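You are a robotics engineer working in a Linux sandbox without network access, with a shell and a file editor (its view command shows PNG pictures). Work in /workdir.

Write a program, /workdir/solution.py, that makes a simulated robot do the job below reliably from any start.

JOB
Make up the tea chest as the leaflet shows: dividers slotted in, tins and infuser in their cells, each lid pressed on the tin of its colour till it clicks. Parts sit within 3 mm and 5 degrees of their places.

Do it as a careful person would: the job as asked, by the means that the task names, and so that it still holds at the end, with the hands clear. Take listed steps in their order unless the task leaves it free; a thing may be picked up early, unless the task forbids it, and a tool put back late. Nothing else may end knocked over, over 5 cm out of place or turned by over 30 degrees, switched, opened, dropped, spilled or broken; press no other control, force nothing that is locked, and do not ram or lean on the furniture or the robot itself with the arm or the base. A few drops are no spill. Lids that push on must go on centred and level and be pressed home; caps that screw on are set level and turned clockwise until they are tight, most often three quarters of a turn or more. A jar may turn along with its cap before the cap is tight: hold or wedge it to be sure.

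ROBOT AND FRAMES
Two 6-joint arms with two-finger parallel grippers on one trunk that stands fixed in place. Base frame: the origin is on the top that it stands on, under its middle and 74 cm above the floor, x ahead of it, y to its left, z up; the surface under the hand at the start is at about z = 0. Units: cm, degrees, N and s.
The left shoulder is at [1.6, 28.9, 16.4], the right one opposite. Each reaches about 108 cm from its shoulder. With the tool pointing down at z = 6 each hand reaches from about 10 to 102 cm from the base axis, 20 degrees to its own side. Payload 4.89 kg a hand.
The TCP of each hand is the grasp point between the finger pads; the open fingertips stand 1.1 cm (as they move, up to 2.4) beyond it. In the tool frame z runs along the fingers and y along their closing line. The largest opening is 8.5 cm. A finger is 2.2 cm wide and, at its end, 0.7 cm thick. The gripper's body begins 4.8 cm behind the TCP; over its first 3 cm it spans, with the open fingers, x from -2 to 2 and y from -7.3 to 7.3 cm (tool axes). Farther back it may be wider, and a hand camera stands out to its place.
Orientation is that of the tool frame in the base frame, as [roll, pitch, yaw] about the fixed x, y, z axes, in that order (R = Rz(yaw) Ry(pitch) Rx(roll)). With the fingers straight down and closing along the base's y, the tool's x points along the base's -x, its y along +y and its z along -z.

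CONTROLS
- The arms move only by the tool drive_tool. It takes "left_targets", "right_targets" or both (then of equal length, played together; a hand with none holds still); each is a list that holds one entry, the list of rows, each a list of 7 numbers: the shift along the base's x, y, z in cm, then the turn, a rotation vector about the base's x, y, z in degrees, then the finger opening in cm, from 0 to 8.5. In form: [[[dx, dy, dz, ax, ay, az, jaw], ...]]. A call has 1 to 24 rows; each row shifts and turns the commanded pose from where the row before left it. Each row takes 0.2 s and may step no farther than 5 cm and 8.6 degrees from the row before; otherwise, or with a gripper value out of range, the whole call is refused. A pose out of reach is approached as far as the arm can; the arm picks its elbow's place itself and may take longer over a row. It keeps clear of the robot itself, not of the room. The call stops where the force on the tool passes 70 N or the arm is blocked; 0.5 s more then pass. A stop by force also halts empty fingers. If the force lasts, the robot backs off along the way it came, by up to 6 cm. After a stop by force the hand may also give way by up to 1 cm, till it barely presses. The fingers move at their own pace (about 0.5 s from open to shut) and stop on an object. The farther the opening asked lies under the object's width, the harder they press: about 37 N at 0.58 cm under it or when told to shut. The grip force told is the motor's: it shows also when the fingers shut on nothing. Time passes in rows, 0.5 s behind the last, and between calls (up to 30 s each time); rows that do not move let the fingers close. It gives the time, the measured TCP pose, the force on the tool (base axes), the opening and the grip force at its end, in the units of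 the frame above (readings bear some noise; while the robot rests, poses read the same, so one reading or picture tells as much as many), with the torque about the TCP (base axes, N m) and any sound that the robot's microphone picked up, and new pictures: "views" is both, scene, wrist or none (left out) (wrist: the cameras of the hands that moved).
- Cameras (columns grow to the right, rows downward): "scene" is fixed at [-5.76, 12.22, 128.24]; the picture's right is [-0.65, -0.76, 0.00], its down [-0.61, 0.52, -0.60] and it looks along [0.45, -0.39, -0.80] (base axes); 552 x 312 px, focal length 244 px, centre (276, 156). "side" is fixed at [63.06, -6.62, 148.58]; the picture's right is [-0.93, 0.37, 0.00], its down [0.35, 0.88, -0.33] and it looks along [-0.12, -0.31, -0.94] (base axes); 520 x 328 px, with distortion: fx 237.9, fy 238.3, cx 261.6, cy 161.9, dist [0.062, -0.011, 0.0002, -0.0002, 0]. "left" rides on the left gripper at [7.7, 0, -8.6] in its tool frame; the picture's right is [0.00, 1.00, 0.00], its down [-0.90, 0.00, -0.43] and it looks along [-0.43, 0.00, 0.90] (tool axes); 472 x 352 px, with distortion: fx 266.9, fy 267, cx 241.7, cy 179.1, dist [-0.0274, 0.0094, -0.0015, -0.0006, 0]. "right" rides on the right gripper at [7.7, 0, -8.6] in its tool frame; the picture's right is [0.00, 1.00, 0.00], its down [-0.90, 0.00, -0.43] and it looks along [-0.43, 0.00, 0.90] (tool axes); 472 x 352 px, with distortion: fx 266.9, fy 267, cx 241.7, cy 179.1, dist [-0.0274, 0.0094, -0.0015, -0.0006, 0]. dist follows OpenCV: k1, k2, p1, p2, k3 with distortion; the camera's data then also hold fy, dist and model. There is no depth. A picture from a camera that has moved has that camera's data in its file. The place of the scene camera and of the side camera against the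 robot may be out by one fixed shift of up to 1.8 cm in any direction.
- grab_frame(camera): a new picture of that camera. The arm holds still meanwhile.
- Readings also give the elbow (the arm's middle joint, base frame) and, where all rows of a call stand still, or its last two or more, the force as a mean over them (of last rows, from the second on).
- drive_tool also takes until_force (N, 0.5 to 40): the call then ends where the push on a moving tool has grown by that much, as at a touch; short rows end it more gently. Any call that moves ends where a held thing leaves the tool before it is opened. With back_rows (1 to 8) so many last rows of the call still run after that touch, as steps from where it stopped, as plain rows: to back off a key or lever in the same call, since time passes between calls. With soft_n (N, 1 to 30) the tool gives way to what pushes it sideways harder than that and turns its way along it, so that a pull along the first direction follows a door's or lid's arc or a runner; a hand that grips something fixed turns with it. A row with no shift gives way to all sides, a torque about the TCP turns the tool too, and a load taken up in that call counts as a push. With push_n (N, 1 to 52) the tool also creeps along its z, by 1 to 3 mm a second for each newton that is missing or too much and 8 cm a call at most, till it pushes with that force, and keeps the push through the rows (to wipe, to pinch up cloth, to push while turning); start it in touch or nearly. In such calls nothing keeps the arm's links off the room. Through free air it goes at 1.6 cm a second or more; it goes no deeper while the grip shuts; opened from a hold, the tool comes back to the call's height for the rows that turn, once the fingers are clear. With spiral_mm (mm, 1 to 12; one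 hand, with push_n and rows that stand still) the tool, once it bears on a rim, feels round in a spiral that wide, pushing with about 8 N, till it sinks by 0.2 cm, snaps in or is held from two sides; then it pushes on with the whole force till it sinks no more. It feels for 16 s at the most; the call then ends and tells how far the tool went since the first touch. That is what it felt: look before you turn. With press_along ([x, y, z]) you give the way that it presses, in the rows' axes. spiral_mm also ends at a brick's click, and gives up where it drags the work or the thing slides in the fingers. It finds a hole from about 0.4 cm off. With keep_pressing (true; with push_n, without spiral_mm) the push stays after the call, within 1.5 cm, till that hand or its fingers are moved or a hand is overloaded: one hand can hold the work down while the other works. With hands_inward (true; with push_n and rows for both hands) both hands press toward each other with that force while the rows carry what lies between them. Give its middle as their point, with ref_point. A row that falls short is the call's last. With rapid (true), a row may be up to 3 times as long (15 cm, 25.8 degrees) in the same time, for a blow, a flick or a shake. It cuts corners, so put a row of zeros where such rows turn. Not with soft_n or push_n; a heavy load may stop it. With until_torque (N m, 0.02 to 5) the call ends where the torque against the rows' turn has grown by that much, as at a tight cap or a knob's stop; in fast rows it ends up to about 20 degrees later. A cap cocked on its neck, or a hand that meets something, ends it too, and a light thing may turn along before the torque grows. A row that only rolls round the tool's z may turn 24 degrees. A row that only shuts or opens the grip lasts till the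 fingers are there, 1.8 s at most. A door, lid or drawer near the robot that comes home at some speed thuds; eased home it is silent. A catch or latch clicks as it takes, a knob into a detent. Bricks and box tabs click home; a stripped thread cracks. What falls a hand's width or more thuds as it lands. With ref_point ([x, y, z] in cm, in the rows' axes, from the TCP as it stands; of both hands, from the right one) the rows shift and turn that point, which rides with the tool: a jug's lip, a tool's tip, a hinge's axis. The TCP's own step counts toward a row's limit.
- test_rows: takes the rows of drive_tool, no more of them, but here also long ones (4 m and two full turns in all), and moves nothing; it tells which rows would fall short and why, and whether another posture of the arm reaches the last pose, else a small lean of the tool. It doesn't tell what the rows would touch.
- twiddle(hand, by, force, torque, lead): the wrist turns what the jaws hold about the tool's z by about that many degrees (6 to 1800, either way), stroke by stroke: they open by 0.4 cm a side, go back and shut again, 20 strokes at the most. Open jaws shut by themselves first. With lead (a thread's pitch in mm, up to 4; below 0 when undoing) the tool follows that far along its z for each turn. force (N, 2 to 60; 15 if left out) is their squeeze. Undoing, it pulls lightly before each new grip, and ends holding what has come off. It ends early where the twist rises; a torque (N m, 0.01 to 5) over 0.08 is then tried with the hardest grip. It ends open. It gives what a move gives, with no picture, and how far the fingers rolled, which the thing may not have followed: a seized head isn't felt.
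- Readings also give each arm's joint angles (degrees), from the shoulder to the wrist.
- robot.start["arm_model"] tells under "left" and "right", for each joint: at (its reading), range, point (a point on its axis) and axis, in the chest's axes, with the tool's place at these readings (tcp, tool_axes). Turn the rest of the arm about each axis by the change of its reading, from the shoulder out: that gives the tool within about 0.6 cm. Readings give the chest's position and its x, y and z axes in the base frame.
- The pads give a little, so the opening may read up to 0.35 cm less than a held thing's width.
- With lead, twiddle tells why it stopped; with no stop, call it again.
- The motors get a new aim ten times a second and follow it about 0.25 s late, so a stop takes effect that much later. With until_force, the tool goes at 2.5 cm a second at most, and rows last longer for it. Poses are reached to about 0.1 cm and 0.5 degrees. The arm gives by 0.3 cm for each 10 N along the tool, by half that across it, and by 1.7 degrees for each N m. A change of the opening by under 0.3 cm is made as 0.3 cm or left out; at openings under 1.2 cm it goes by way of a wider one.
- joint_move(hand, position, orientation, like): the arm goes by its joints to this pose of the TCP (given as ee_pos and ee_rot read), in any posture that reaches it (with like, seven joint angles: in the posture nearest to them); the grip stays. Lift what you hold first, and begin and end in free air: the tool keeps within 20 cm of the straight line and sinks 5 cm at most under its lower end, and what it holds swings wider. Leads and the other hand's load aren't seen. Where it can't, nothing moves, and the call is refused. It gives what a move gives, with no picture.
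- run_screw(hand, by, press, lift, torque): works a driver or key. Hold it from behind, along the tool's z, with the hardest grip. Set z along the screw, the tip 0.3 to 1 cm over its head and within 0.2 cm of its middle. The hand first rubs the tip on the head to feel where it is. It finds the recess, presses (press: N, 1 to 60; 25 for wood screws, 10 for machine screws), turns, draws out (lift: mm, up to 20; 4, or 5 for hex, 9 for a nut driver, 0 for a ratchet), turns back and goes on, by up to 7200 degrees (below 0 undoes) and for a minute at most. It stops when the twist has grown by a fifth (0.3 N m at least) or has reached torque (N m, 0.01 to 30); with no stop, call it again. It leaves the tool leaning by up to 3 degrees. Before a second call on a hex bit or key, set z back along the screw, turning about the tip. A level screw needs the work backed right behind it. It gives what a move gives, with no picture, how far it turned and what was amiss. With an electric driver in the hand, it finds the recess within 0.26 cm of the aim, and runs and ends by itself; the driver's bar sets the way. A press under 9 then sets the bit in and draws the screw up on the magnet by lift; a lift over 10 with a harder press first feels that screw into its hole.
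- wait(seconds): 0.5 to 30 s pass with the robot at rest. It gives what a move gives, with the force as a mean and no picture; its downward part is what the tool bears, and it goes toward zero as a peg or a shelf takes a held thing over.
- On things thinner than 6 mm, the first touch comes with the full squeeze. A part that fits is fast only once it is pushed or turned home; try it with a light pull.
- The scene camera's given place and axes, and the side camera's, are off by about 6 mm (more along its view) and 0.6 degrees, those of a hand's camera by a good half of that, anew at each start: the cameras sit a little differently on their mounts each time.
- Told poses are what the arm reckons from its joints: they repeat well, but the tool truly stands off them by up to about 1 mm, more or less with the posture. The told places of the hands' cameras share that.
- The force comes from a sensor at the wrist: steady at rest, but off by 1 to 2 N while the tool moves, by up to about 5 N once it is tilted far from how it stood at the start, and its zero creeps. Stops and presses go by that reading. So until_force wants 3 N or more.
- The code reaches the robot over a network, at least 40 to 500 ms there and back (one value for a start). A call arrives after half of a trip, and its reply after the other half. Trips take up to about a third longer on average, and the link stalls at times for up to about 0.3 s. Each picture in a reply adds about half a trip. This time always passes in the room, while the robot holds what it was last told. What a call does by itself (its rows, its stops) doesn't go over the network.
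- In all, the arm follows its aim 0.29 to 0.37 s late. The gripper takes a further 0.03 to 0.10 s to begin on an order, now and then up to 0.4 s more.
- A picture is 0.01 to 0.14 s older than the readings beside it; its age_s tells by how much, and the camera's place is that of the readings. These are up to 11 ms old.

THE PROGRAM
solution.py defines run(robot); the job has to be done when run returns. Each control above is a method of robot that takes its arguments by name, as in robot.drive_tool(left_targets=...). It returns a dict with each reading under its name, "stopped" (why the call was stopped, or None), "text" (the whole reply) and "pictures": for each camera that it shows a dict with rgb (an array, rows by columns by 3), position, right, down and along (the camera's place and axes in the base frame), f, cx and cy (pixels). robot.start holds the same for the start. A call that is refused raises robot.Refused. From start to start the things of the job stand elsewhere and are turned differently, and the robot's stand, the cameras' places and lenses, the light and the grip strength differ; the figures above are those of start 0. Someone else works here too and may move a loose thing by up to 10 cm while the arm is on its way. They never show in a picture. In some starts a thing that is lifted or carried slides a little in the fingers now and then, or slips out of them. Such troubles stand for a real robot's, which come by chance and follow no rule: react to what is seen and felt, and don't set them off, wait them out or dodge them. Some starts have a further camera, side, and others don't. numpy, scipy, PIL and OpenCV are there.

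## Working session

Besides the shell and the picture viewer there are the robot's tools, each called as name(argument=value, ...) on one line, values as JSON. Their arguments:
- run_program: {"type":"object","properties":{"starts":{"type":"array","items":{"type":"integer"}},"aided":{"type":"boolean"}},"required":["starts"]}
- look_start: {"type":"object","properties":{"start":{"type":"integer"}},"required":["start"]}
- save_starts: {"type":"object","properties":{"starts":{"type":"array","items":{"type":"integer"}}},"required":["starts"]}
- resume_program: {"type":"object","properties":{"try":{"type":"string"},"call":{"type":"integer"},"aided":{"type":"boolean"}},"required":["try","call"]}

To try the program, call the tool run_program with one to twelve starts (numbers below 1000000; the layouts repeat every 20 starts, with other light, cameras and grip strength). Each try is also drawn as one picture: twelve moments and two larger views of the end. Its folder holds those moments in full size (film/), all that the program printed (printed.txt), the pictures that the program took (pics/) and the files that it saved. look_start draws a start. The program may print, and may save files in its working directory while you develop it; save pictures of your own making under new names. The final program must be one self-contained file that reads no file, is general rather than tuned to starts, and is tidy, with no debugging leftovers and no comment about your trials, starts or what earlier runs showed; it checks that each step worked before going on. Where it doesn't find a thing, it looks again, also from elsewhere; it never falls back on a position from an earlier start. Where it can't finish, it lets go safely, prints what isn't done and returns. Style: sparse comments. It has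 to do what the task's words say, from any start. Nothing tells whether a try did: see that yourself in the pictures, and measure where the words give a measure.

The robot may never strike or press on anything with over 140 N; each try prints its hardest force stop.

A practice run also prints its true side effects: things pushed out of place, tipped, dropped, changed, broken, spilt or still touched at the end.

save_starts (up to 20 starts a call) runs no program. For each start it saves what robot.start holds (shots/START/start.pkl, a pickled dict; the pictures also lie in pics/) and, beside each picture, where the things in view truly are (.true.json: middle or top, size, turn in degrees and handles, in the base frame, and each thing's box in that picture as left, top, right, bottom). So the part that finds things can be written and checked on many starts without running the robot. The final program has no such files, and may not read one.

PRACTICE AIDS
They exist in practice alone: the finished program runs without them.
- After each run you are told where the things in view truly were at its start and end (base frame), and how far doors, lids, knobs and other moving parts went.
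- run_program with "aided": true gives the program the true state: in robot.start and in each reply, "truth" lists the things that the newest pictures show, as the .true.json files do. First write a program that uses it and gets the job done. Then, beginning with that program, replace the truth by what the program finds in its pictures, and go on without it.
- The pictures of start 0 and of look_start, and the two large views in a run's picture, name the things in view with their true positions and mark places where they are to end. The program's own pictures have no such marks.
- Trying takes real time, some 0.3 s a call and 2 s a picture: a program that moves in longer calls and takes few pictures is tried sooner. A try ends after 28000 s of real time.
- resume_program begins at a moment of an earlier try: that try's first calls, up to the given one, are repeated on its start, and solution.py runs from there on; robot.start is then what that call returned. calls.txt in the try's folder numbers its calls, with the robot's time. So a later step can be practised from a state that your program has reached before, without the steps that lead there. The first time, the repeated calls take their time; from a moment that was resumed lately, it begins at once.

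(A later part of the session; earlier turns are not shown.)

```bash
cd /workdir && sed -n 1,420p solution.py
```

```text
import itertools
import math

import cv2
import numpy as np
from scipy import fft
from scipy.spatial.transform import Rotation

DOWN = np.diag([-1.0, 1.0, -1.0, 1.0])
WRIST = (0, 0, -24)


def pose(x=0.0, y=0.0, z=0.0, yaw=0.0, pitch=0.0, roll=0.0):
    T = np.eye(4)
    T[:3, :3] = Rotation.from_euler('xyz', [roll, pitch, yaw], degrees=True).as_matrix()
    T[:3, 3] = x, y, z
    return T


def unpose(T):
    roll, pitch, yaw = Rotation.from_matrix(T[:3, :3]).as_euler('xyz', degrees=True)
    return np.array([*T[:3, 3], yaw, pitch, roll])


def inv(T):
    return np.linalg.inv(T)


def apply(T, points):
    return np.asarray(points, float) @ T[:3, :3].T + T[:3, 3]


def twist(v):
    T = np.eye(4)
    T[:3, :3] = Rotation.from_rotvec(v[3:], degrees=True).as_matrix()
    T[:3, 3] = v[:3]
    return T


def gap(A, B):
    """Shift and turn, in the base axes, that take pose A to pose B."""
    turn = Rotation.from_matrix(B[:3, :3] @ A[:3, :3].T).as_rotvec(degrees=True)
    return np.r_[B[:3, 3] - A[:3, 3], turn]


def moved(T, step):
    out = twist(np.r_[0, 0, 0, step[3:]]) @ T if len(step) == 6 else T.copy()
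    out[:3, 3] = T[:3, 3] + step[:3]
    return out


def raised(T, dz):
    return moved(T, (0, 0, dz))


def at_height(T, z):
    return raised(T, z - T[2, 3])


def upright(T):
    return T[2, 2] > 0.7


def wrap(angle, period=360.0):
    return (angle + period / 2) % period - period / 2


def norm(v):
    return np.linalg.norm(v, axis=-1)


def unit(v):
    return v / np.maximum(norm(v), 1e-9)[..., None]


# Shapes: each has its origin in the middle of its underside, z up.

def block(x0, x1, y0, y1, z0, z1):
    return np.vstack([np.eye(3), -np.eye(3)]), np.array([x1, y1, z1, -x0, -y0, -z0], float)


def drum(r, z0, z1):
    a = np.radians(np.arange(0, 360, 15))
    sides = np.c_[np.cos(a), np.sin(a), 0 * a]
    return np.vstack([sides, [0, 0, 1], [0, 0, -1]]), np.r_[np.full(len(a), r * 0.991), z1, -z0]


def crosses(solid, points, eye, grow):
    """Which lines of sight from the points to the eye pass through the solid."""
    A, b = solid
    room, rate = b + grow - points @ A.T, (eye - points) @ A.T
    t = room / np.where(np.abs(rate) < 1e-9, 1e-9, rate)
    first = np.where(rate <= -1e-9, t, 0).max(1)
    last = np.where(rate > -1e-9, t, 1).min(1)
    return first < last


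def line(a, b, weight=1.0, trim=0.12, step=0.25):
    """Edge samples, one per row: point, tangent, weight."""
    a, b = np.array(a, float), np.array(b, float)
    length, t = norm(b - a), unit(b - a)
    n = max(2, int((length - 2 * trim) / step) + 1)
    s = np.linspace(trim, length - trim, n)[:, None]
    return np.c_[a + s * t, np.tile(t, (n, 1)), np.full(n, weight)]


def path(corners, z, closed=False, **kw):
    ends = list(corners) + list(corners[:1] if closed else [])
    return np.vstack([line((*a, z), (*b, z), **kw) for a, b in zip(ends, ends[1:])])


def rectangle(hx, hy, z, **kw):
    return path([(hx, hy), (-hx, hy), (-hx, -hy), (hx, -hy)], z, True, **kw)


def ring(r, z, weight=1.0, n=60):
    a = np.linspace(0, 2 * np.pi, n, endpoint=False)
    return np.c_[r * np.cos(a), r * np.sin(a), np.full(n, z), -np.sin(a), np.cos(a), 0 * a, np.full(n, weight)]


def rounded(edges, radius, eye, middle, side=1):
    """Outline of round edges whose cores are given, on the side away from the middle."""
    P = edges[:, :3]
    out = unit(np.cross(edges[:, 3:6], P - eye))
    out *= side * np.sign(((P - middle) * out).sum(1))[:, None]
    return np.c_[P + radius * out, edges[:, 3:]]


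def flanks(r, z0, z1, eye, weight=1.0):
    far = norm(eye[:2])
    if far < 1.2 * r:
        return np.zeros((0, 7))
    angles = math.atan2(eye[1], eye[0]) + np.array([-1, 1]) * math.acos(r / far)
    return np.vstack([line((r * math.cos(a), r * math.sin(a), z0), (r * math.cos(a), r * math.sin(a), z1), weight)
                      for a in angles])


QUADRANTS = ((1, 1), (-1, 1), (-1, -1), (1, -1))
PITCH, FLOOR, RIM, WALL = 6.1, 0.8, 4.8, 6.3
RESTING, FLOATING, PROPPED = (3, 3, 0.02, 0, 0, 20), (3, 3, 1, 0, 0, 20), (3, 3, 1, 10, 10, 20)


class Shape:
    """half, period: half sizes and symmetry; face, levels: height of its clearest outline, and what it may stand on.

    holds: fingertips' x and z and the tool's lean. depth: how far it sinks into its place.
    """
    depth, hover, aside, tolerance, push, pace = 4, 9.4, 0, 0.05, 10, 0.2
    levels, play, sunk, contrast = (2, 0), RESTING, -1, None
    slack, squeeze, slanted_holds = 0.3, 0.8, []


class Chest(Shape):
    half, period = np.array([9.8, 6.75, RIM / 2]), 180
    inner, groove = (8.9, 5.85), 0.3
    face, levels, play = RIM, (0,), FLOATING

    def __init__(self):
        (X, Y, _), (x, y) = self.half, self.inner
        self.solids = [block(-X, X, -Y, Y, 0, FLOOR), block(x, X, -Y, Y, 0, RIM), block(-X, -x, -Y, Y, 0, RIM),
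                       block(-X, X, y, Y, 0, RIM), block(-X, X, -Y, -y, 0, RIM)]

    def edges(self, eye):
        (X, Y, _), (x, y), w, c = self.half, self.inner, self.groove, PITCH / 2
        rows = [rectangle(X, Y, RIM)]
        for sx, sy in QUADRANTS:
            rows += [path([(sx * x, sy * w), (sx * x, sy * y), (sx * (c + w), sy * y)], RIM, trim=0.25),
                     line((sx * (c - w), sy * y, RIM), (0, sy * y, RIM), trim=0.2),
                     line((sx * X, sy * Y, 0.3), (sx * X, sy * Y, RIM), 0.5, trim=0.3)]
        return np.vstack(rows)


class Divider(Shape):
    period, face, levels, sunk, contrast = 180, 4, (0.8, 0, 2), 2.25, 1.12
    hover, tolerance, push = 5.5, 0.025, 12

    def __init__(self, length, notches):
        X = length / 2
        self.half, self.notches, self.solids = np.array([X, 0.25, 2]), notches, [block(-X, X, -0.25, 0.25, 0, 4)]
        self.holds = [(-0.9, 2.0, 19)] if notches else [(-2.3, 1.9, lean) for lean in (0, 12, 22)]
        top = line((-X, 0, 4), (X, 0, 4), trim=0.4)[:, :3]
        self.borders = [(top, top + (0, y, 0)) for y in (-0.8, 0.8)]
        self.borders += [(top[:4], top[:4] - (1.5, 0, 0)), (top[-4:], top[-4:] + (1.5, 0, 0))]

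    def edges(self, eye):
        X, Y, _ = self.half
        stops = [-X] + [c + s * 0.4 for c in self.notches for s in (-1, 1)] + [X]
        rows = [line((a, y, 4), (b, y, 4), trim=0.2) for a, b in zip(stops[::2], stops[1::2]) for y in (-Y, Y)]
        rows += [line((x, -Y, z), (x, Y, z), 3.0, trim=0.18, step=0.06) for x in (-X, X) for z in (0.05, 4)]
        rows += [line((sx * X, sy * Y, 0), (sx * X, sy * Y, 4), 0.5, trim=0.3) for sx, sy in QUADRANTS]
        return np.vstack(rows)


class Flat(Shape):
    """A divider that lies on its face, its top edge towards +y; standing: the divider's own frame in this one."""
    period, face, levels, play, contrast = 180, 0.5, (0, 2, RIM), PROPPED, 1.25
    standing = pose(0, -2, 0.25, roll=-90)

    def __init__(self, divider):
        X = divider.half[0]
        self.half, self.solids = np.array([X, 2, 0.25]), [block(-X, X, -2, 2, 0, 0.5)]
        self.holds = [(X - 1.5, 0.08, 0), (X - 1.5, 0.3, 12)]
        notches = [(x, 1) for x in divider.notches] or [(0, -1)]
        gaps = np.array([(x, side * y, 0.4) for x, side in notches for y in (0.4, 0.8, 1.2, 1.6)])
        self.borders = [(gaps + (x, 0, 0), gaps) for x in (-1, 1)]

    def edges(self, eye):
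        return rectangle(*self.half[:2], self.face)


class Tin(Shape):
    half, period = np.array([2.65, 2.65, 3.75]), 90
    shoulder, corner, neck, bead = 6.5, 0.25, 1.7, 0.08
    face, seat, paint = 6.3, 6.65, rectangle(2.2, 2.2, 6.5)[:, :3]
    holds = [(0, 4.5, 0), (-0.2, 4.65, 10), (-0.4, 4.8, 20), (-0.5, 4.9, 28)]
    slanted_holds = [(-0.4, 3.6, 50), (-0.6, 3.8, 62), (0.4, 3.6, -42)]

    def __init__(self):
        h = self.half[0] - 0.08
        self.solids = [block(-h, h, -h, h, 0.08, self.shoulder - 0.08), drum(self.neck, 0, 7.3)]

    def edges(self, eye):
        size = np.array([self.half[0], self.half[1], self.shoulder / 2])
        centre, core, box = size * [0, 0, 1], size - self.corner, []
        for a, b in itertools.combinations(np.vstack([np.eye(3), -np.eye(3)]), 2):
            if a @ b == 0 and (a @ (eye - centre) > abs(a @ size)) != (b @ (eye - centre) > abs(b @ size)):
                middle, along = centre + (a + b) * core, np.cross(a, b) * core
                box.append(line(middle - along, middle + along, 0.4 if (a + b)[2] < 0 else 1, trim=0.3))
        box = rounded(np.vstack(box), self.corner, eye, centre)
        mouth = ring(self.neck, 7.5 - self.bead, 0.5)
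        middle = np.array([0, 0, 7.5 - self.bead])
        return np.vstack([box, rounded(mouth, self.bead, eye, middle), rounded(mouth, self.bead, eye, middle, -1)])


class Lid(Shape):
    half, period = np.array([2.05, 2.05, 0.75]), None
    corner, brim = 0.06, 1.42
    face, paint = 1.36, ring(1.5, 1.5)[:, :3]
    depth, hover, aside, tolerance, push, pace = 0.85, 3.2, 4.5, 0.03, 4, 0.07
    holds = [(0, 0.4, 0), (0, 0.5, 10), (0.1, 0.6, 18), (0.2, 0.65, 25), (0.2, 0.75, 30)]

    def __init__(self):
        self.solids = [drum(self.half[0] - 0.03, 0.03, self.brim - 0.03)]

    def edges(self, eye):
        R, r = self.half[0], self.corner
        rims = np.vstack([ring(R - r, self.brim - r), ring(R - r, r)])
        return np.vstack([rounded(rims, r, eye, np.array([0, 0, self.brim / 2])), flanks(R, r, self.brim - r, eye)])


class Infuser(Shape):
    half, period = np.array([2.65, 2.65, 3.5]), None
    body, mouth, collar, bead = 2.5, 2.35, 5.7, 0.09
    face, paint = 6.9, ring(1.8, 6.9)[:, :3]
    holds = [(0, 5.8, 0), (0, 5.9, 10), (0, 6.0, 20), (0, 6.1, 28)]
    slanted_holds = [(-0.3, 3.2, 50), (-0.4, 3.4, 62), (0.3, 3.2, -42)]
    slack, squeeze = 0.19, 0.35

    def __init__(self):
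        self.solids = [drum(self.body, 0, 6.8)]

    def edges(self, eye):
        r, middle = self.bead, np.array([0, 0, 7 - self.bead])
        outer, inner = ring(self.half[0] - r, 7 - r), ring(self.mouth + r, 7 - r)
        return np.vstack([rounded(outer, r, eye, middle), rounded(inner, r, eye, middle, -1), ring(2.6, self.collar),
                          ring(self.body, 0, 0.5), flanks(self.body, 0.2, self.collar, eye)])


class Lying(Shape):
    """The plan of a shape that has fallen on its side; stances: its poses in that plan; foot: its lowest paint."""
    period = 180

    def __init__(self, shape):
        r, _, h = shape.half
        self.half, self.face = np.array([h, r, r]), 2 * r - 0.2 if shape.period else r
        self.paint = rectangle(h - 1.5, r - 1.3, self.face)[:, :3]
        self.foot = np.array([(-r, y, z) for y in (-1.2, 0, 1.2) for z in (0.45, 0.7, 1.6)])
        self.stances = [pose(yaw=yaw) @ pose(-h, 0, r, 0, 90) for yaw in (0, 180)]

    def edges(self, eye):
        return rectangle(*self.half[:2], self.face)


# Vision

MOUNT = pose(7.69, 0, -8.62, 90, 0, -25.5)


def tip_reach(jaw):
    """How far the fingertips stand beyond the TCP at this opening."""
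    return float(np.interp(jaw, [0, 2, 4.1, 5.3, 7, 8.5], [2.4, 2.42, 2.23, 2.02, 1.63, 1.08]))


def finger_hulls(jaw):
    """Corner points, in the tool frame, of the convex pieces of both fingers."""
    w, tip = jaw / 2, tip_reach(jaw)
    pieces = [(1.12, [(w, tip), (w + 0.75, tip), (w + 0.75, tip - 3.9), (w, tip - 3.9)]),
              (0.8, [(w + 0.7, tip - 0.6), (w + 1.4, tip - 0.9), (w + 1.6, tip - 3.9), (w + 0.7, tip - 3.9)]),
              (1.4, [(w + 0.1, tip - 3.9), (w + 3.0, tip - 3.9), (6.0, -5.5), (w - 0.1, -5.5)])]
    return [np.array([(sx * half, sy * y, z) for y, z in outline for sx in (-1, 1)])
            for half, outline in pieces for sy in (-1, 1)]


def lookup(image, uv):
    flat = uv.reshape(len(uv), -1, 2).astype(np.float32)
    out = cv2.remap(image, flat[..., 0], flat[..., 1], cv2.INTER_LINEAR, borderMode=cv2.BORDER_CONSTANT)
    return out.reshape(uv.shape[:-1] + image.shape[2:])


class View:
    """A hand camera's picture, with the pose and opening of the hand that took it."""

    def __init__(self, arm, picture, tool, jaw):
        self.arm, self.tool = arm, tool
        self.focal = np.array([picture['f'], picture.get('fy', picture['f'])])
        self.centre = np.array([picture['cx'], picture['cy']])
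        self.dist = np.array(picture.get('dist', np.zeros(5)), float)
        self.rgb = cv2.GaussianBlur(picture['rgb'].astype(np.float32), (0, 0), 0.7)
        self.jaw = jaw
        self.mask_fingers()

    def mask_fingers(self):
        free = np.zeros(self.rgb.shape[:2], np.uint8)
        free[1:-1, 1:-1] = 1
        for hull in finger_hulls(self.jaw):
            uv = self.pixels(apply(inv(self.arm.mount), hull))
            cv2.fillConvexPoly(free, cv2.convexHull(np.round(uv).astype(np.int32)), 0)
        self.room = cv2.distanceTransform(free, cv2.DIST_L2, 3)

    @property
    def camera(self):
        return self.tool @ self.arm.mount

    def pixels(self, points):
        xy = np.clip(points[..., :2] / np.maximum(points[..., 2:], 0.5), -2, 2)
        x, y, r = xy[..., 0], xy[..., 1], (xy ** 2).sum(-1)
        k1, k2, p1, p2, k3 = self.dist
        g = 1 + r * (k1 + r * (k2 + r * k3))
        bent = np.stack([x * g + 2 * p1 * x * y + p2 * (r + 2 * x * x),
                         y * g + 2 * p2 * x * y + p1 * (r + 2 * y * y)], -1)
        return bent * self.focal + self.centre

    def project(self, points):
        return self.pixels(apply(inv(self.camera), points))

    def hidden(self, points, others, grow=0.15):
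        out = np.zeros(len(points), bool)
        for shape, T in others:
            local, eye = apply(inv(T), points), apply(inv(T), self.camera[:3, 3])
            for solid in shape.solids:
                out |= crosses(solid, local, eye, grow)
        return out

    def edges(self, shape, T, others):
        """The shape's edge samples that this picture should show: points, pixels, normals, weights."""
        rows = shape.edges(apply(inv(T), self.camera[:3, 3]))
        P = apply(T, rows[:, :3])
        uv = self.project(P)
        along = self.project(apply(T, rows[:, :3] + 0.01 * rows[:, 3:6])) - uv
        length = norm(along) * norm(P - self.camera[:3, 3]) / (0.01 * self.focal[0])
        keep = (lookup(self.room, uv) > 5) & (length > 0.25) & (P[:, 2] > shape.sunk)
        keep &= ~self.hidden(P, [(shape, T)], -0.012) & ~self.hidden(P, others)
        normal = unit(along)[:, ::-1] * [1, -1]
        return rows[keep, :3], uv[keep], normal[keep], (rows[:, 6] * np.minimum(length, 1))[keep]

    def steps(self, uv, normal, reach):
        """Offset and strength of the likeliest brightness or colour step across each sample."""
        s = np.arange(-reach - 1.5, reach + 1.6, 0.5)
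        side = np.array([-1.5, 0, 1.5])[:, None] * (normal[:, None, ::-1] * [1, -1])
        grid = uv[:, None, None] + s[:, None, None] * normal[:, None, None] + side[:, None]
        profile = lookup(self.rgb, grid).mean(2)
        slope = norm(profile[:, 2:] - profile[:, :-2]) * (lookup(self.room, grid[:, 1:-1, 1]) > 2)
        a, b, c = slope[:, :-2], slope[:, 1:-1], slope[:, 2:]
        merit = np.where((b >= a) & (b > c), np.sqrt(b), 0) * np.exp(-0.7 * (s[2:-2] / reach) ** 2)
        i, k = np.arange(len(uv)), merit.argmax(1)
        a, b, c = a[i, k], b[i, k], c[i, k]
        offset = s[2:-2][k] + 0.25 * (c - a) / np.maximum(2 * b - a - c, 1e-6)
        strength = np.where(merit[i, k] > 0, b * b / (b * b + 25), 0)
        return np.clip(offset, -reach, reach), strength


NARROW, WIDE = (3, 2, 2), (10, 6, 3, 2, 2)
MOUNT_PLAY = np.array([0.35, 0.35, 0.35, 0.4, 0.4, 0.4])


def fit(views, shape, T, play=RESTING, others=(), reaches=(5, 3, 2, 2), axes=None, calibrate=False):
    """Draw the shape's edges onto those in the pictures.

    play: how far the pose may be off, along and about the axes (the base's if none are given).
    Returns the pose, the share of its visible edges that were found, and how many are visible.
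    """
    frame = np.eye(4) if axes is None else axes.copy()
    frame[:3, 3] = apply(T, (0, 0, shape.half[2]))
    local, arm = inv(frame) @ T, views[0].arm
    sigma = np.r_[play, MOUNT_PLAY * calibrate].astype(float)
    if shape.period is None and axes is None and upright(T):
        sigma[5] = 0
    free = np.flatnonzero(sigma)
    x = np.r_[np.zeros(6), gap(np.eye(4), inv(MOUNT) @ arm.mount)]

    def offsets(x, found):
        placed, out = frame @ twist(x[:6]) @ local, []
        for view, P, target, normal in found:
            camera = view.tool @ MOUNT @ twist(x[6:]) if calibrate else view.camera
            out.append(((view.pixels(apply(inv(camera) @ placed, P)) - target) * normal).sum(1))
        return np.concatenate(out)

    share = seen = 0.0
    for reach in reaches:
        found, weights, strengths = [], [], []
        for view in views:
            P, uv, normal, weight = view.edges(shape, T, others)
            if len(P):
                offset, strength = view.steps(uv, normal, reach)
                found.append((view, P, uv + offset[:, None] * normal, normal))
                weights.append(weight)
                strengths.append(strength)
        if not found:
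            return T, 0.0, 0.0
        weight, strength = np.concatenate(weights), np.concatenate(strengths)
```

```bash
cd /workdir && sed -n 420,830p solution.py
```

```text
        weight, strength = np.concatenate(weights), np.concatenate(strengths)
        r = offsets(x, found)
        J = np.stack([(offsets(x + 1e-3 * np.eye(12)[i], found) - r) / 1e-3 for i in free], 1)
        prior, step = sigma[free] ** -2.0, np.zeros(len(free))
        for scale in np.geomspace(reach, reach / 4, 8):
            w = weight * strength / (1 + ((r + J @ step) / scale) ** 2) ** 2
            step = np.linalg.solve(J.T @ (J * w[:, None]) + np.diag(prior), -J.T @ (w * r) - prior * x[free])
        x[free] += step
        T = frame @ twist(x[:6]) @ local
        if calibrate:
            arm.mount = MOUNT @ twist(x[6:])
        seen = weight.sum()
        share = (weight * strength * np.exp(-0.5 * (r + J @ step) ** 2)).sum() / seen
    return T, share, seen


def likeliest(view, shape, T, play, others=(), axes=None, shifts=()):
    """The best of several fits that begin at T and at these shifts from it; of like ones, the nearest."""
    starts = [(T, NARROW), (T, WIDE)] + [(moved(T, shift), NARROW) for shift in shifts]
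    tries = (fit([view], shape, start, play, others, reaches, axes) for start, reaches in starts)
    return max(tries, key=lambda result: result[1] - 0.12 * norm(gap(T, result[0])[:3]))


GRID = 0.125
HUES = dict(red=2, yellow=46, green=125, blue=218, purple=292)


def likeness(rgb, colour):
    """How well pixels suit a colour, from 0 to 1."""
    hue, saturation, _ = np.moveaxis(cv2.cvtColor(np.maximum(rgb, 1).astype(np.float32), cv2.COLOR_RGB2HSV), -1, 0)
    if colour == 'grey':
        return np.clip((0.55 - saturation) / 0.2, 0, 1)
    width, least = {'yellow': (11, 0.45), 'red': (14, 0.2)}.get(colour, (50, 0.1))
    return np.exp(-(wrap(hue - HUES[colour]) / width) ** 4) * np.clip((saturation - least) / 0.15, 0, 1)


def plan_view(views, z, low, high, colour):
    """Lay the pictures onto the level z: edge directions (as doubled angles) and likeness to the colour."""
    x, y = np.meshgrid(*(np.arange(a, b, GRID) for a, b in zip(low, high)))
    points = np.stack([x, y, np.full(x.shape, z)], -1)
    edges, tint, count = np.zeros(x.shape, np.complex64), *np.zeros((2, *x.shape), np.float32)
    for view in views:
        uv = view.project(points)
        steep = unit(view.camera[:3, 3] - points)[..., 2] ** 4
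        image, valid = lookup(view.rgb, uv), (lookup(view.room, uv) > 3) * steep
        light = cv2.GaussianBlur(image.mean(-1), (0, 0), 3) + 40
        slope = cv2.Sobel(image, -1, 1, 0) + 1j * cv2.Sobel(image, -1, 0, 1)
        g = (slope ** 2).sum(-1) / light ** 2
        edges += valid * g / (np.abs(g) + 0.15)
        tint += valid * (likeness(image, colour) if colour else 1)
        count += valid
    return edges / np.maximum(count, 0.2), tint / np.maximum(count, 0.2)


def stamp(points, values, size):
    image = np.zeros(size, np.complex64)
    np.add.at(image, tuple(np.round(-points[:, 1::-1] / GRID).astype(int).T), values)
    return fft.fft2(image)


def candidates(views, shape, colour, level, low, high, others, count=3):
    """Likely poses of a shape that stands on this level, within a rectangle and clear of the other things."""
    margin = norm(shape.half[:2]) + 1
    low, high = np.array(low) - margin, np.array(high) + margin
    edges, tint = plan_view(views, level + shape.face, low, high, colour)
    size = tuple(fft.next_fast_len(n) for n in edges.shape)
    edges_ft, tint_ft = fft.fft2(edges, size), fft.fft2(tint, size)
    rows = shape.edges(np.array([0, 0, 1e3]))
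    rows = rows[np.abs(rows[:, 2] - shape.face) < 0.15]
    best, angle = np.zeros(size), np.zeros(size)
    for yaw in np.arange(0, shape.period, 16 / margin) if shape.period else [0.0]:
        turn = pose(yaw=yaw)
        t = apply(turn, rows[:, 3:6])
        match = -(t[:, 0] - 1j * t[:, 1]) ** 2 * rows[:, 6] / rows[:, 6].sum()
        score = fft.ifft2(edges_ft * stamp(apply(turn, rows[:, :3]), match, size)).real
        if colour:
            paint = apply(turn, shape.paint)
            score *= fft.ifft2(tint_ft * stamp(paint, 1 / len(paint), size)).real
        best, angle = np.maximum(best, score), np.where(score > best, yaw, angle)
    for other, T in others:
        corners = apply(T, [(*(other.half[:2] + 0.5) * q, 0) for q in QUADRANTS])[:, :2]
        cv2.fillConvexPoly(best, np.round((corners - low) / GRID).astype(np.int32), 0)
    m, out = int(margin / GRID), []
    best, angle = (a[m:edges.shape[0] - m, m:edges.shape[1] - m] for a in (best, angle))
    while len(out) < count and best.max() > 0.1:
        i, j = np.unravel_index(best.argmax(), best.shape)
        out.append(pose(*low + (np.array([j, i]) + m) * GRID, level, angle[i, j]))
        cv2.circle(best, (int(j), int(i)), int(2 / GRID), 0, -1)
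    return out


def colours(views, points):
    spots = [(view, view.project(points)) for view in views]
    return np.vstack([lookup(view.rgb, uv)[lookup(view.room, uv) > 2] for view, uv in spots])


def tinted(views, shape, T, colour):
    """The share of a thing's top that shows its colour; a divider must be paler than what borders it."""
    if colour:
        paint = colours(views, apply(T, shape.paint if upright(T) else Lying(shape).foot))
        return len(paint) and likeness(paint[None], colour).mean()
    if shape.contrast:
        pairs = [[colours(views, apply(T, points)).mean(1) for points in border] for border in shape.borders]
        ratios = [np.median(pale) / np.median(dark + 1) for pale, dark in pairs if len(pale) and len(dark)]
        return min(ratios, default=0) > shape.contrast
    return 1


def plate_sides(views, shape, T, others):
    """How much brighter the middle of the chest's wall is than its ends, on the -y and on the +y side."""
    x, z = (a.ravel() for a in np.meshgrid(np.arange(-7.5, 7.6, 0.5), (1.9, 2.4, 2.9)))
    out = []
    for side in (-1, 1):
        P, ratios = apply(T, np.c_[x, np.full(len(x), side * (shape.half[1] + 0.05)), z]), []
        for view in views:
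            uv = view.project(P)
            clear = (lookup(view.room, uv) > 2) & ~view.hidden(P, others)
            light = lookup(view.rgb, uv)[:, :2].sum(1)
            middle, ends = light[clear & (np.abs(x) < 2.6)], light[clear & (np.abs(x) > 4.6)]
            facing = side * T[:3, 1] @ unit(view.camera[:3, 3] - P.mean(0))
            if facing > 0.17 and min(len(middle), len(ends)) > 8:
                ratios.append(np.median(middle) / np.median(ends))
        out.append(float(np.median(ratios)) if ratios else None)
    return out


# Arms

class Trouble(Exception):
    pass


class Lost(Trouble):
    pass


def hand_points(jaw):
    """Points all over the fingers, the gripper's body and its camera, in the tool frame."""
    boxes = [((-4, 4), (-4.5, 4.5), (-17, -7)), ((-2, 2), (-4, 4), (-7, -4.8)), ((5.5, 10), (-2.5, 2.5), (-11, -7.5))]
    hulls = finger_hulls(jaw) + [np.array(list(itertools.product(*box)), float) for box in boxes]
    s = np.linspace(0, 1, 6)[:, None]
    return np.vstack([a + s * (b - a) for hull in hulls for a, b in itertools.combinations(hull, 2)])


def viewpoint(point, distance, yaw=0.0, lean=25.0):
    """The tool pose whose camera looks at the point; leaning by 25 degrees, it looks straight down."""
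    T = pose(0, 0, 0, yaw, lean) @ DOWN
    return moved(T, np.array(point) - apply(T @ MOUNT, (0, 0, distance)))


class Arm:
    def __init__(self, robot, name):
        self.robot, self.name = robot, name
        self.side = 1 if name == 'left' else -1
        self.base = np.array(robot.start['arm_model'][name]['point'][0][:2])
        self.mount = MOUNT.copy()
        self.read(robot.start)
        self.aim, self.jaw, self.clicked = self.pose.copy(), 8.5, False

    def read(self, reply):
        roll, pitch, yaw = reply[self.name + '_ee_rot']
        self.pose = pose(*reply[self.name + '_ee_pos'], yaw, pitch, roll)
        self.width = reply[self.name + '_gripper_width']
        self.reply = reply

    def heading(self, point):
        """The tool's yaw at which the wrist stands in the middle of its range."""
        d = point[:2] - self.base
        return math.degrees(math.atan2(d[1], d[0]) + self.side * math.asin(min(1, 13.4 / norm(d))))

    def coords(self, T):
        c = unpose(T @ DOWN)
        middle = self.heading(apply(T, WRIST))
        c[3] = middle + wrap(c[3] - middle)
        return c

    def rows(self, *way, step=3.0, turn=6.5, eased=False):
        out = []
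        for a, b in itertools.pairwise(map(self.coords, way)):
            n = math.ceil(max(norm((b - a)[:3]) / step, np.abs((b - a)[3:]).sum() / turn) - 1e-6)
            if n > 0:
                shares = np.cumsum([0, 0.3, 0.7] + [1] * (n - 1) + [0.7, 0.3] if eased else [0] + [1] * n)
                poses = [pose(*(a + (b - a) * s)) for s in shares / shares[-1]]
                out += [[*gap(p, q).tolist(), self.jaw] for p, q in itertools.pairwise(poses)]
        return out

    def rest(self, n):
        return [[0.0] * 6 + [self.jaw]] * n

    def drive(self, rows, **options):
        """Returns why the rows were cut short, or None."""
        for i in range(0, len(rows), 24):
            self.read(self.robot.drive_tool(**{self.name + '_targets': [rows[i:i + 24]]}, **options))
            self.clicked |= any(word in str(self.reply.get('heard')) for word in ('snap', 'click'))
            for row in rows[i:i + 24]:
                self.aim = moved(self.aim, row[:6])
            error = gap(self.aim, self.pose)
            short = norm(error[:3]) > (2 if 'until_force' in options else 0.8) or norm(error[3:]) > 3
            if self.reply['stopped'] or short:
                self.aim = self.pose.copy()
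                return self.reply['stopped'] or 'the arm fell short'
        return None

    def move(self, *way):
        why = self.drive(self.rows(self.aim, *way, eased=True) + self.rest(1))
        if why:
            raise Trouble(why)
        self.aim = moved(self.aim, gap(self.aim, self.pose) * [0.7, 0.7, 0.7, 0.3, 0.3, 0.3])

    def feel(self, T, force, step=0.25):
        """Go slowly towards T; tells whether something stopped the hand."""
        return bool(self.drive(self.rows(self.aim, T, step=step), until_force=force))

    def reaches(self, *way):
        rows = self.rows(self.aim, *way, step=100, turn=60)
        try:
            return not rows or 'fall short' not in self.robot.test_rows(**{self.name + '_targets': [rows]})['text']
        except self.robot.Refused:
            return False

    def grip(self, opening):
        self.jaw = float(np.clip(opening, 0, 8.5))
        self.drive(self.rest(3))

    def holds(self, width):
        return self.reply[self.name + '_grasp_force'] > 8 and abs(self.width - width + 0.05) < 0.25 + 0.03 * width

    def snap(self):
        self.drive(self.rest(2), views='wrist')
        pictures = self.reply['pictures']
        if self.name not in pictures:
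            pictures = self.robot.grab_frame(camera=self.name)['pictures']
        return View(self, pictures[self.name], self.pose, self.width)

    def settle(self, T, points, tolerance):
        """Come down to T until these points, given in the tool frame, stand over their places.

        The joints stick on small steps, so each try backs off and comes in anew from the same side.
        """
        goal, aim = apply(T, points), T
        for i in range(9):
            above = raised(aim, 0.6)
            back = moved(above, (0, 0.28 * self.side, 0.3, 0, 0, 1.2))
            rows = self.rows(self.aim, back, above, step=1.5) + self.rows(above, aim, step=0.2)
            why = self.drive(rows + self.rest(1))
            if why:
                raise Trouble(why)
            miss = goal - apply(self.pose, points)
            if norm(miss[:, :2]).max() < tolerance * (1 + 0.15 * i):
                break
            aim = moved(aim, 0.75 * np.r_[miss.mean(0), 0, 0, gap(self.pose, T)[5]])


# The job

CELLS = dict(red=(-1, 0.5), blue=(0, 0.5), green=(1, 0.5), yellow=(-1, -0.5), infuser=(0, -0.5), purple=(1, -0.5))
BENCH, TABLE = np.array([[10, -58], [56, 48]]), np.array([[0, -68], [72, 68]])
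LOOKOUTS = np.array([(30, 34), (35, 16), (30, -2)])
OUTSKIRTS = np.array([(18, 54), (40, 54), (54, 42), (50, 20), (28, 30), (28, 6)])
LEAFLET, TRIES = 27, 14


class Thing:
    """Its pose is kept relative to its carrier: none, a hand, or the thing that it sits in."""

    def __init__(self, name, shape, colour=None, home=None, spot=None):
        self.name, self.shape, self.colour, self.home, self.spot = name, shape, colour, home, spot
        self.carrier = self.local = self.origin = self.looks = None
        self.forms = [shape, Flat(shape)] if isinstance(shape, Divider) else [shape]
        self.misses, self.done = 0, False

    @property
    def width(self):
        return 2 * self.shape.half[1]

    @property
    def pose(self):
        return self.carrier.pose @ self.local if self.carrier else self.local

    @pose.setter
    def pose(self, T):
        self.local = inv(self.carrier.pose) @ T if self.carrier else T

    @property
    def place(self):
        return self.home.pose @ self.spot

    @property
    def held(self):
        return isinstance(self.carrier, Arm)

    def pass_to(self, carrier):
        T, self.carrier = self.pose, carrier
        self.pose = T

    def turns(self):
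        return [pose(yaw=a) for a in range(0, 360, self.shape.period or 15)]

    def nudges(self):
        """Shifts at which to try it in its place: none, then four round about, others after each miss."""
        r, angles = 0.06 + 0.03 * (self.misses % 4), np.radians(np.array([0, 180, 90, 270]) + 45 * self.misses)
        return [pose()] + [pose(r * math.cos(a), 0.75 * r * math.sin(a)) for a in angles]


def leaflet_steps(chest):
    """The parts in the leaflet's order; their spots are given with the chest's plate towards -y."""
    def cell(key):
        return pose(*PITCH * np.array(CELLS[key]), FLOOR)

    parts = [Thing('long divider', Divider(18.4, (-PITCH / 2, PITCH / 2)), None, chest, pose(z=FLOOR))]
    for x in (-PITCH / 2, PITCH / 2):
        parts.append(Thing('short divider', Divider(12.4, ()), None, chest, pose(x, 0, FLOOR, 90)))
    for row in (('red', 'blue', 'green'), ('yellow', 'purple')):
        tins = [Thing(colour + ' tin', Tin(), colour, chest, cell(colour)) for colour in row]
        parts += tins + [Thing(tin.colour + ' lid', Lid(), tin.colour, tin, pose(z=Tin.seat)) for tin in tins]
    return parts + [Thing('infuser', Infuser(), 'grey', chest, cell('infuser'))]


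class Job:
    def __init__(self, robot):
        self.arms = [Arm(robot, 'left'), Arm(robot, 'right')]
        self.chest = Thing('chest', Chest())
        self.parts = leaflet_steps(self.chest)
        self.things = [self.chest] + self.parts
        self.front = 42.0

    def others(self, *but, near=None):
        out = [(t.shape, t.pose) for t in self.things if t not in but and t.local is not None]
        return [(s, T) for s, T in out if near is None or norm(T[:2, 3] - near[:2, 3]) < 13 + s.half[0]]

    def load(self, arm):
        return next((part for part in self.parts if part.carrier is arm), None)

    # Getting about

    def way(self, arm, T):
        """Up, across and down to T, clear of all that stands near the way or may have been moved there."""
        part = self.load(arm)
        hang = max(2.5, part.local[2, 3] + 0.5 if part else 0)
        span = max(7, part.shape.half[0] + 3 if part else 0)
        line = np.linspace(arm.aim[:2, 3], T[:2, 3], 20)
        top = LEAFLET if part and line[:, 0].max() > self.front + 6 else 2.0
        for thing in self.things:
            if thing is not part and thing.local is not None:
                if norm(line - thing.pose[:2, 3]).min() < span + thing.shape.half[0] + (0 if thing.carrier else 8):
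                    top = max(top, thing.pose[2, 3] + 2 * thing.shape.half[2])
        z = top + hang + 1.2
        return [at_height(arm.aim, max(z, arm.aim[2, 3])), at_height(T, max(z, T[2, 3])), T]

    def park(self, arm):
        T = pose(36, 50 * arm.side, 26) @ DOWN
        if norm(gap(arm.aim, T)[:3]) > 2:
            arm.move(*self.way(arm, T))

    def make_room(self, arm):
        self.park(self.arms[arm is self.arms[0]])

    def travel(self, arm, T):
        self.make_room(arm)
        up, across, _ = self.way(arm, T)
        arm.move(up, across)
        if across[2, 3] > T[2, 3] + 0.05 and arm.feel(T, 8, 0.5):
            raise Trouble('the hand met something on its way down')

    def strain(self, arm, T, jaw=0, others=()):
        """How ill a tool pose suits: fingers near things, the wrist near its limits, the hand near the leaflet."""
        points = apply(T, hand_points(jaw)) if others else None
        room = min([9] + [(apply(inv(U), points) @ A.T - b).max(1).min() for s, U in others for A, b in s.solids])
        wrist = apply(T, WRIST)
        twisted = abs(arm.coords(T)[3] - arm.heading(wrist))
        ahead = max(x + r - 0.45 * z for (x, _, z), r in ((wrist, 6), (apply(T, (8, 0, -9)), 3))) - self.front - 4
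        return (10 * max(0, 0.5 - room) + 100 * max(0, -room) + (twisted / 120) ** 2 + max(0, twisted - 160)
                + 2 * max(0, 22 - norm(wrist[:2] - arm.base)) + 2 * max(0, ahead))

    def look_from(self, arm, poses):
        """A picture from the first of these tool poses that the arm reaches."""
        self.make_room(arm)
        for T in poses:
            if arm.reaches(*self.way(arm, T)):
                self.travel(arm, T)
                return [arm.snap()]
        return []

    def free_arm(self, point):
        arm = min((a for a in self.arms if not self.load(a)), key=lambda a: norm(point[:2] - a.base))
        arm.jaw = 8.5
        return arm

    # Finding things

    def guesses(self, thing, views, low, high):
        """Shapes and poses that a thing may have, each with a handicap; once handled, it may have fallen."""
        others, handled = [] if thing is self.chest else self.others(thing), thing.origin is not None
        for shape in thing.forms if handled else thing.forms[:1]:
            for rank, level in enumerate(shape.levels):
                search = thing.colour, level, low, high, others if level < RIM else []
                for T in candidates(views, shape, *search):
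                    for turn in thing.turns() if isinstance(shape, Flat) else [pose()]:
                        yield shape, T @ turn, 0.04 * rank
                if shape.slanted_holds and handled:
                    for T, stance in itertools.product(candidates(views, Lying(shape), *search), Lying(shape).stances):
                        yield shape, T @ stance, 0.04 * rank + 0.05

    def recognise(self, thing, views, low, high):
        found, best = None, 0.42
        for shape, T, handicap in self.guesses(thing, views, low, high):
            reaches = (4, 2, 2) if upright(T) and shape.play is RESTING else (6, 4, 3, 2, 2)
            T, share, seen = fit(views, shape, T, shape.play, self.others(thing, near=T), reaches)
            tint = tinted(views, shape, T, thing.colour)
            merit = share * tint * seen / (seen + 15) - handicap
            if merit > best and tint > 0.65:
```

```bash
cd /workdir && sed -n 830,1217p solution.py
```

```text
            if merit > best and tint > 0.65:
                found, form, best = T, shape, merit
        if found is not None:
            if thing is self.chest:
                last = pose() if thing.local is None else thing.pose
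                found = at_height(found, last[2, 3])
                found = min((found @ turn for turn in thing.turns()), key=lambda T: norm(gap(last, T)[3:]))
            thing.pose, thing.shape = found, form
        return found is not None

    def overview(self, spots=LOOKOUTS):
        views = []
        for arm in self.arms:
            if not self.load(arm):
                arm.jaw = 8.5
                for x, y in spots:
                    point = (x, y * arm.side - 4, 0)
                    views += self.look_from(arm, [viewpoint(point, 44, 0, lean) for lean in (25, 10)])
        return views

    def find(self, thing):
        """Look for a thing where it last was, then all over the bench, then farther out."""
        if thing.local is not None:
            thing.pass_to(None)
            point = thing.pose[:3, 3] * [1, 1, 0]
            arm, views = self.free_arm(point), []
            for shift in ((0, 7, 0), (5, -7, 0)):
                poses = [viewpoint(point + shift + (dx, 0, 0), 38, 0, 25) for dx in (0, 6, 12)]
                views += self.look_from(arm, poses)
            if views and self.recognise(thing, views, point[:2] - 14, point[:2] + 14):
                return
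        for spots, area in ((LOOKOUTS + (5, 0), BENCH), (OUTSKIRTS, TABLE)):
            if self.recognise(thing, self.overview(spots), *area):
                return
        raise Lost(f'the {thing.name} is not to be seen')

    def find_loose_parts(self, views):
        for part in sorted(self.parts, key=lambda part: -part.shape.half.prod()):
            if not part.carrier and not self.recognise(part, views, *BENCH):
                self.find(part)

    def calibrate(self, arm, views):
        """Find how the arm's camera sits on the hand, from pictures of the chest taken all round."""
        chest, close = self.chest, []
        centre = apply(chest.pose, (0, 0, 4))
        for yaw, lean in ((-125, 0), (-65, 25), (0, -10), (65, 25), (125, 0)):
            close += self.look_from(arm, [viewpoint(centre, d, arm.heading(centre) + yaw, lean) for d in (26, 31)])
        views = [view for view in views if view.arm is arm] + close
        for reaches in ((12, 8, 5, 3, 2, 2), (2, 2)):
            chest.pose = fit(views, chest.shape, chest.pose, reaches=reaches, calibrate=True)[0]
            for view in views:
                view.mask_fingers()
        agree = [fit([view], chest.shape, chest.pose, (0.02, 0.02, 0, 0, 0, 0), reaches=(2,))[1] for view in close]
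        if len(close) < 3 or min(agree) < 0.5:
            arm.mount = MOUNT.copy()
            raise Trouble('the pictures of the chest do not agree')
        return views

    def face_plate(self, views):
        """Turn the chest's frame so that its plate lies towards -y."""
        chest = self.chest
        for side in (-1, 1, None):
            minus, plus = (r or 1 for r in plate_sides(views, chest.shape, chest.pose, self.others(chest)))
            if max(minus, plus) > 1.25 * min(minus, plus) and max(minus, plus) > 1.25:
                chest.pose = chest.pose @ pose(yaw=0 if minus > plus else 180)
                return
            if side:
                wall = apply(chest.pose, (0, side * chest.shape.half[1], 2.4))
                yaw = unpose(chest.pose)[3] - 90 * side
                for arm in self.arms:
                    poses = [viewpoint(wall, 32, yaw + turn, 0) for turn in (0, 30, -30)]
                    views = views + self.look_from(arm, [T for T in poses if self.strain(arm, T) < 4])
        raise Trouble("the chest's plate is not to be seen")

    def survey(self):
        views = self.overview()
        if not any(self.recognise(self.chest, [v for v in views if v.arm is arm], *BENCH) for arm in self.arms):
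            self.find(self.chest)
        all_round = sum((self.calibrate(arm, views) for arm in self.arms), [])
        self.find_loose_parts(views)
        self.front = max(apply(T, [(*s.half[:2] * q, 0) for q in QUADRANTS])[:, 0].max() for s, T in self.others())
        self.face_plate(all_round)
        for part in self.parts:
            part.origin = part.pose

    def measure(self, thing, view):
        """Correct a thing's pose from a close picture; tells whether it was there."""
        around = [apply(pose(yaw=a), (0.25, 0, 0)) for a in range(0, 360, 60)]
        others = self.others(thing, near=thing.pose)
        T, share, seen = likeliest(view, thing.shape, thing.pose, RESTING, others, None, around)
        if share < 0.5 or seen < 15 or (thing.colour and tinted([view], thing.shape, T, thing.colour) < 0.5):
            return False
        thing.pose = T
        return True

    def seeming_shift(self, part, view, T):
        """How far a part shows off the pose T, across and along the line of sight, and how well it fits there."""
        x, _, z = (apply(T, (0, 0, part.shape.face)) - view.camera[:3, 3]) @ view.tool[:3, :3]
        axes, play = view.tool @ pose(pitch=math.degrees(math.atan2(x, z))), (0.5, 0.03 if part.held else 0.5, 0.5)
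        if isinstance(part.shape, Divider):
            axes, play = T, (0.5, 0.03, 0) if part.held else (0, 0.5, 0)
        found, share, _ = likeliest(view, part.shape, T, play + (0, 0, 0), self.others(part, near=T), axes)
        return np.r_[gap(T, found)[:3] @ axes[:3, :3], share]

    def slid(self, part, view):
        across, _, along, share = self.seeming_shift(part, view, part.pose) - part.looks
        return abs(across) > 0.06 or abs(along) > 0.28 or share < -0.25

    # Handling

    def grasp(self, part):
        """An arm and a tool pose, relative to the part, that suit both where it is and where it goes."""
        holds, goal = (part.shape.holds, part.place) if upright(part.pose) else (part.shape.slanted_holds, part.origin)
        if isinstance(part.shape, Flat):
            goal = part.pose
        here, there, plans = self.others(part, near=part.pose), self.others(part, near=goal), []
        for arm in self.arms:
            far = 0.3 * max(0, norm(part.pose[:2, 3] - arm.base) - 40)
            for x, z, lean in holds:
                hold = pose(x, 0, z, 0, lean) @ DOWN @ pose(z=-tip_reach(part.width))
                put = min(self.strain(arm, goal @ turn @ hold, part.width + 0.4, there) for turn in part.turns())
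                for turn in part.turns():
                    T = part.pose @ turn @ hold
                    if T[2, 2] < -0.5 and abs(T[2, 1]) < 0.2:
                        take = self.strain(arm, T, part.width + 1.4, here)
                        plans.append((take + put + far + abs(lean) / 10, arm, turn @ hold))
        for _, arm, hold in sorted(plans, key=lambda plan: plan[0])[:60]:
            T = part.pose @ hold
            self.make_room(arm)
            inward = moved(T, np.r_[0.6 * unit(arm.base - T[:2, 3]), 0])
            if arm.reaches(*self.way(arm, raised(inward, 5.5)), inward, T):
                return arm, hold
        raise Trouble('it is out of reach')

    def pick(self, part):
        for _ in range(4):
            arm, hold = self.grasp(part)
            arm.jaw = part.width + 2.5
            self.travel(arm, raised(part.pose @ hold, 5.5))
            before = part.pose
            if not self.measure(part, arm.snap()):
                self.find(part)
            elif norm(gap(before, part.pose)[:3]) < 0.6:
                break
        else:
            raise Trouble('it is not where it seems to be')
        arm.jaw = part.width + 1.4
        arm.move(raised(part.pose @ hold, 5))
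        if arm.feel(part.pose @ hold, 6, 0.5):
            raise Trouble('the fingers met something')
        arm.grip(part.width - (part.shape.squeeze if upright(part.pose) else Shape.squeeze))
        if not arm.holds(part.width):
            raise Trouble('the grip is amiss')
        if upright(part.pose):
            part.origin = part.pose
        part.pass_to(arm)
        # The pads centre the part and lay it flat against themselves.
        turn = pose(yaw=unpose(hold @ DOWN)[3])
        x, _, z, _, pitch, _ = unpose(DOWN @ part.local @ turn)
        part.local = DOWN @ pose(x, 0, z, 0, pitch) @ inv(turn)
        view = arm.snap()
        part.pose = fit([view], part.shape, part.pose, (0, 0.08, 0, 0, 0, 0), (), NARROW, view.tool)[0]
        part.looks = self.seeming_shift(part, view, part.pose)
        if arm.feel(raised(arm.aim, 1.6), 14, 0.4) or not arm.holds(part.width):
            raise Trouble('it did not come up with the hand')

    def release(self, part, onto):
        arm = part.carrier
        part.pass_to(onto)
        if isinstance(part.shape, Lid):
            # Jaws that open on a seated lid can jolt it into latching before it is pressed home.
            arm.move(raised(arm.aim, 0.15))
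        arm.grip(part.width + 0.4)
        arm.move(raised(arm.aim, 6))

    def set_down(self, part):
        """Put a held part back where it last stood."""
        arm, spot = part.carrier, part.origin @ self.way_in(part, part.origin)[0]
        T = spot @ inv(part.local)
        self.travel(arm, raised(T, 4.5))
        arm.feel(raised(T, -0.6), 5)
        self.release(part, None)
        part.pose = spot

    def way_in(self, part, place):
        """The turn in which the held part is to go to this place, and the tool's pose for a look before that."""
        arm, shape = part.carrier, part.shape
        self.make_room(arm)
        there = self.others(part, near=place)
        plans = [(place @ turn @ inv(part.local), turn) for turn in part.turns()]
        for T, turn in sorted(plans, key=lambda plan: self.strain(arm, plan[0], part.width + 0.4, there)):
            aside = moved(T, np.r_[-shape.aside * unit(T[:2, 0]), shape.hover])
            if arm.reaches(*self.way(arm, aside), raised(T, shape.hover), T):
                return turn, aside
        raise Trouble('its place is out of reach')

    def meeting(self, part, taker):
        """Tool poses for the hand that holds a flat divider by its edges and for the hand that is to take it."""
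        giver, divider, plans = part.carrier, part.forms[0], []
        x, z, lean = divider.holds[0]
        holds = [turn @ pose(x, 0, z, 0, lean) @ DOWN @ pose(z=-tip_reach(0.5)) for turn in part.turns()]
        giving = inv(part.local @ Flat.standing)
        taking = max(holds, key=lambda hold: abs(apply(hold, (0, 0, -6))[0] - giving[0, 3]))
        for yaw, x in itertools.product(range(0, 360, 20), (36, 42)):
            T = pose(x, 0, LEAFLET + 2, yaw, 0, -35)
            plans.append((T @ giving, T @ taking))
        plans.sort(key=lambda plan: self.strain(giver, plan[0]) + self.strain(taker, plan[1]))
        for give, take in plans:
            if give[1, 2] * giver.side < -0.45 and giver.reaches(give) and taker.reaches(take @ pose(z=-7), take):
                return give, take
        raise Trouble('the hands cannot meet')

    def hand_over(self, part):
        giver, taker = sorted(self.arms, key=lambda arm: arm is not part.carrier)
        giver.move(at_height(giver.aim, LEAFLET + 4))
        give, take = self.meeting(part, taker)
        giver.move(give)
        taker.jaw = 3
        taker.move(take @ pose(z=-7))
        if not taker.feel(take, 8, 0.5):
            taker.grip(0)
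        if not taker.holds(0.5):
            taker.grip(3)
            taker.move(taker.aim @ pose(z=-7))
            raise Trouble('the other hand did not get hold of it')
        part.pass_to(taker)
        part.shape, part.local = part.forms[0], part.local @ Flat.standing
        giver.grip(5.5)
        giver.move(giver.aim @ pose(z=-7))
        self.level(part)

    def level(self, divider):
        """A held divider's tilt doesn't show from above: press it flat on the chest's wall, then find its end."""
        arm, turn = divider.carrier, self.hover(divider, 3)[0]
        walls = [divider.place @ turn @ pose(0, side * WALL, RIM - FLOOR) for side in (-1, 1)]
        wall = max(walls, key=lambda T: norm((T - self.chest.pose)[:2, 3]) + 0.05 * norm(T[:2, 3] - arm.base))
        T = wall @ inv(divider.local)
        self.travel(arm, raised(T, 2.5))
        if not arm.feel(raised(T, -2), 20) or not arm.holds(divider.width):
            raise Trouble("it does not bear on the chest's wall")
        x, y, _, yaw, _, _ = unpose(divider.pose)
        divider.pose = pose(x, y, wall[2, 3], yaw)
        arm.move(raised(arm.aim, 1))
        view = arm.snap()
        along = np.outer(np.linspace(-0.6, 0.6, 9), divider.pose[:3, 0])
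        divider.pose = likeliest(view, divider.shape, divider.pose, (0.7, 0.05, 0, 0, 0, 0), (), divider.pose, along)[0]
        divider.looks = self.seeming_shift(divider, view, divider.pose)

    def hover(self, part, higher=0):
        """Carry the part over its place and measure that; returns the turn in which it is to go in, and the picture."""
        for _ in range(3):
            turn, aside = self.way_in(part, part.place)
            self.travel(part.carrier, raised(aside, higher))
            view = part.carrier.snap()
            if self.measure(part.home, view):
                return turn, view
            self.find(self.chest)
        raise Trouble(f'the {part.home.name} is not where it seems to be')

    def insert(self, part, T):
        """Lower the held part till the tool is at T; tells whether it got there."""
        arm, shape = part.carrier, part.shape

        def to_go():
            return arm.pose[2, 3] - T[2, 3]

        arm.move(raised(T, shape.hover))
        if arm.feel(raised(T, shape.depth + 1.2), 5, 0.5):
            return False
        ends = apply(part.local, [(s * shape.half[0], 0, 0) for s in (-1, 1)])
        for nudge in part.nudges():
            arm.settle(raised(T @ part.local @ nudge @ inv(part.local), shape.depth + 0.35), ends, shape.tolerance)
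            if not arm.feel(raised(arm.aim, -0.9), 4, 0.12) or to_go() < shape.depth - 0.4:
                break
        else:
            return False
        arm.feel(raised(arm.aim, -to_go() - 0.5), shape.push, shape.pace)
        return to_go() < 0.22 + 0.1 * shape.depth and arm.holds(part.width)

    def press(self, arm, lid):
        """Press a seated lid in its middle with the fingertips; tells whether it clicked."""
        arm.grip(1.2)
        lowest = apply(arm.aim, (np.clip(-8 * arm.aim[2, 0], -1, 1), 0, tip_reach(arm.jaw)))
        T = moved(arm.aim, apply(lid.pose, (0, 0, 2 * lid.shape.half[2])) - lowest)
        arm.move(raised(T, 1))
        for force in (26, 38):
            arm.feel(raised(arm.aim, T[2, 3] - arm.aim[2, 3] - 1.7), force, 0.12)
            if arm.clicked:
                break
        arm.move(raised(arm.aim, 6))
        return arm.clicked

    def put(self, part):
        arm = part.carrier
        turn, view = self.hover(part)
        if self.slid(part, view):
            raise Trouble('it slid in the fingers')
        arm.clicked = False
        if not self.insert(part, part.place @ turn @ inv(part.local)):
            part.misses += 1
            raise Trouble('it did not go in')
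        self.release(part, part.home)
        part.pose = part.place @ turn
        arm.jaw = min(8.5, part.width + 3)
        x, y, _, share = self.seeming_shift(part, arm.snap(), part.pose)
        if math.hypot(x, y) > part.shape.slack or share < 0.5:
            raise Trouble('it does not show in its place')
        if isinstance(part.shape, Lid) and not self.press(arm, part):
            raise Trouble('it did not click')
        part.done = True

    def clear_hands(self, part):
        """Raise the hands; an empty one opens first. A part that has slipped out is taken to lie below."""
        for arm in self.arms:
            if part.carrier is arm:
                arm.grip(arm.jaw)
                if not arm.holds(part.width):
                    over_place = norm((part.pose - part.place)[:2, 3]) < 1
                    part.pass_to(part.home if over_place else None)
                    part.pose = at_height(part.pose, (part.place if over_place else part.origin)[2, 3])
            if arm.aim[2, 3] < 16:
                if part.carrier is not arm:
                    arm.grip(max(arm.jaw, arm.width + 0.6))
                arm.move(raised(arm.aim, 6))

    def recover(self, part):
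        self.clear_hands(part)
        if part.misses % 4 == 3:
            self.find(self.chest)
        if part.held and isinstance(part.shape, Divider):
            self.level(part)
        elif part.held:
            self.set_down(part)
        else:
            self.find_loose_parts(self.overview())
            if not part.carrier:
                self.find(part)

    def install(self, part, again):
        if again:
            self.recover(part)
        if not part.held:
            self.pick(part)
        if isinstance(part.shape, Flat):
            self.hand_over(part)
        if not upright(part.pose):
            raise Trouble('it has fallen over and must be stood up first')
        self.put(part)

    def assemble(self):
        for arm in self.arms:
            arm.move(at_height(arm.aim, max(35, arm.aim[2, 3])), pose(36, 50 * arm.side, 33) @ DOWN)
        persist('survey', lambda again: self.survey(), 4)
        for part in self.parts:
            persist(part.name, lambda again: self.install(part, again), TRIES)

    def leave(self):
        """Put down what is still held and take the hands away."""
        for part in self.parts:
            if not part.done:
                self.clear_hands(part)
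            if part.held:
                self.set_down(part)
        for arm in self.arms:
            self.park(arm)


def persist(name, step, tries, searches=3):
    for attempt in range(tries):
        try:
            return step(attempt > 0)
        except Trouble as why:
            print(f'{name}: {why}')
            searches -= isinstance(why, Lost)
            if not searches:
                break
    raise Trouble(f'{name}: given up')


def run(robot):
    job = Job(robot)
    for stage in (job.assemble, job.leave):
        try:
            stage()
        except (Trouble, robot.Refused) as why:
            print(why)
    undone = [part.name for part in job.parts if not part.done]
    print('Not in place: ' + ', '.join(undone) if undone else 'The tea chest is made up.')
```

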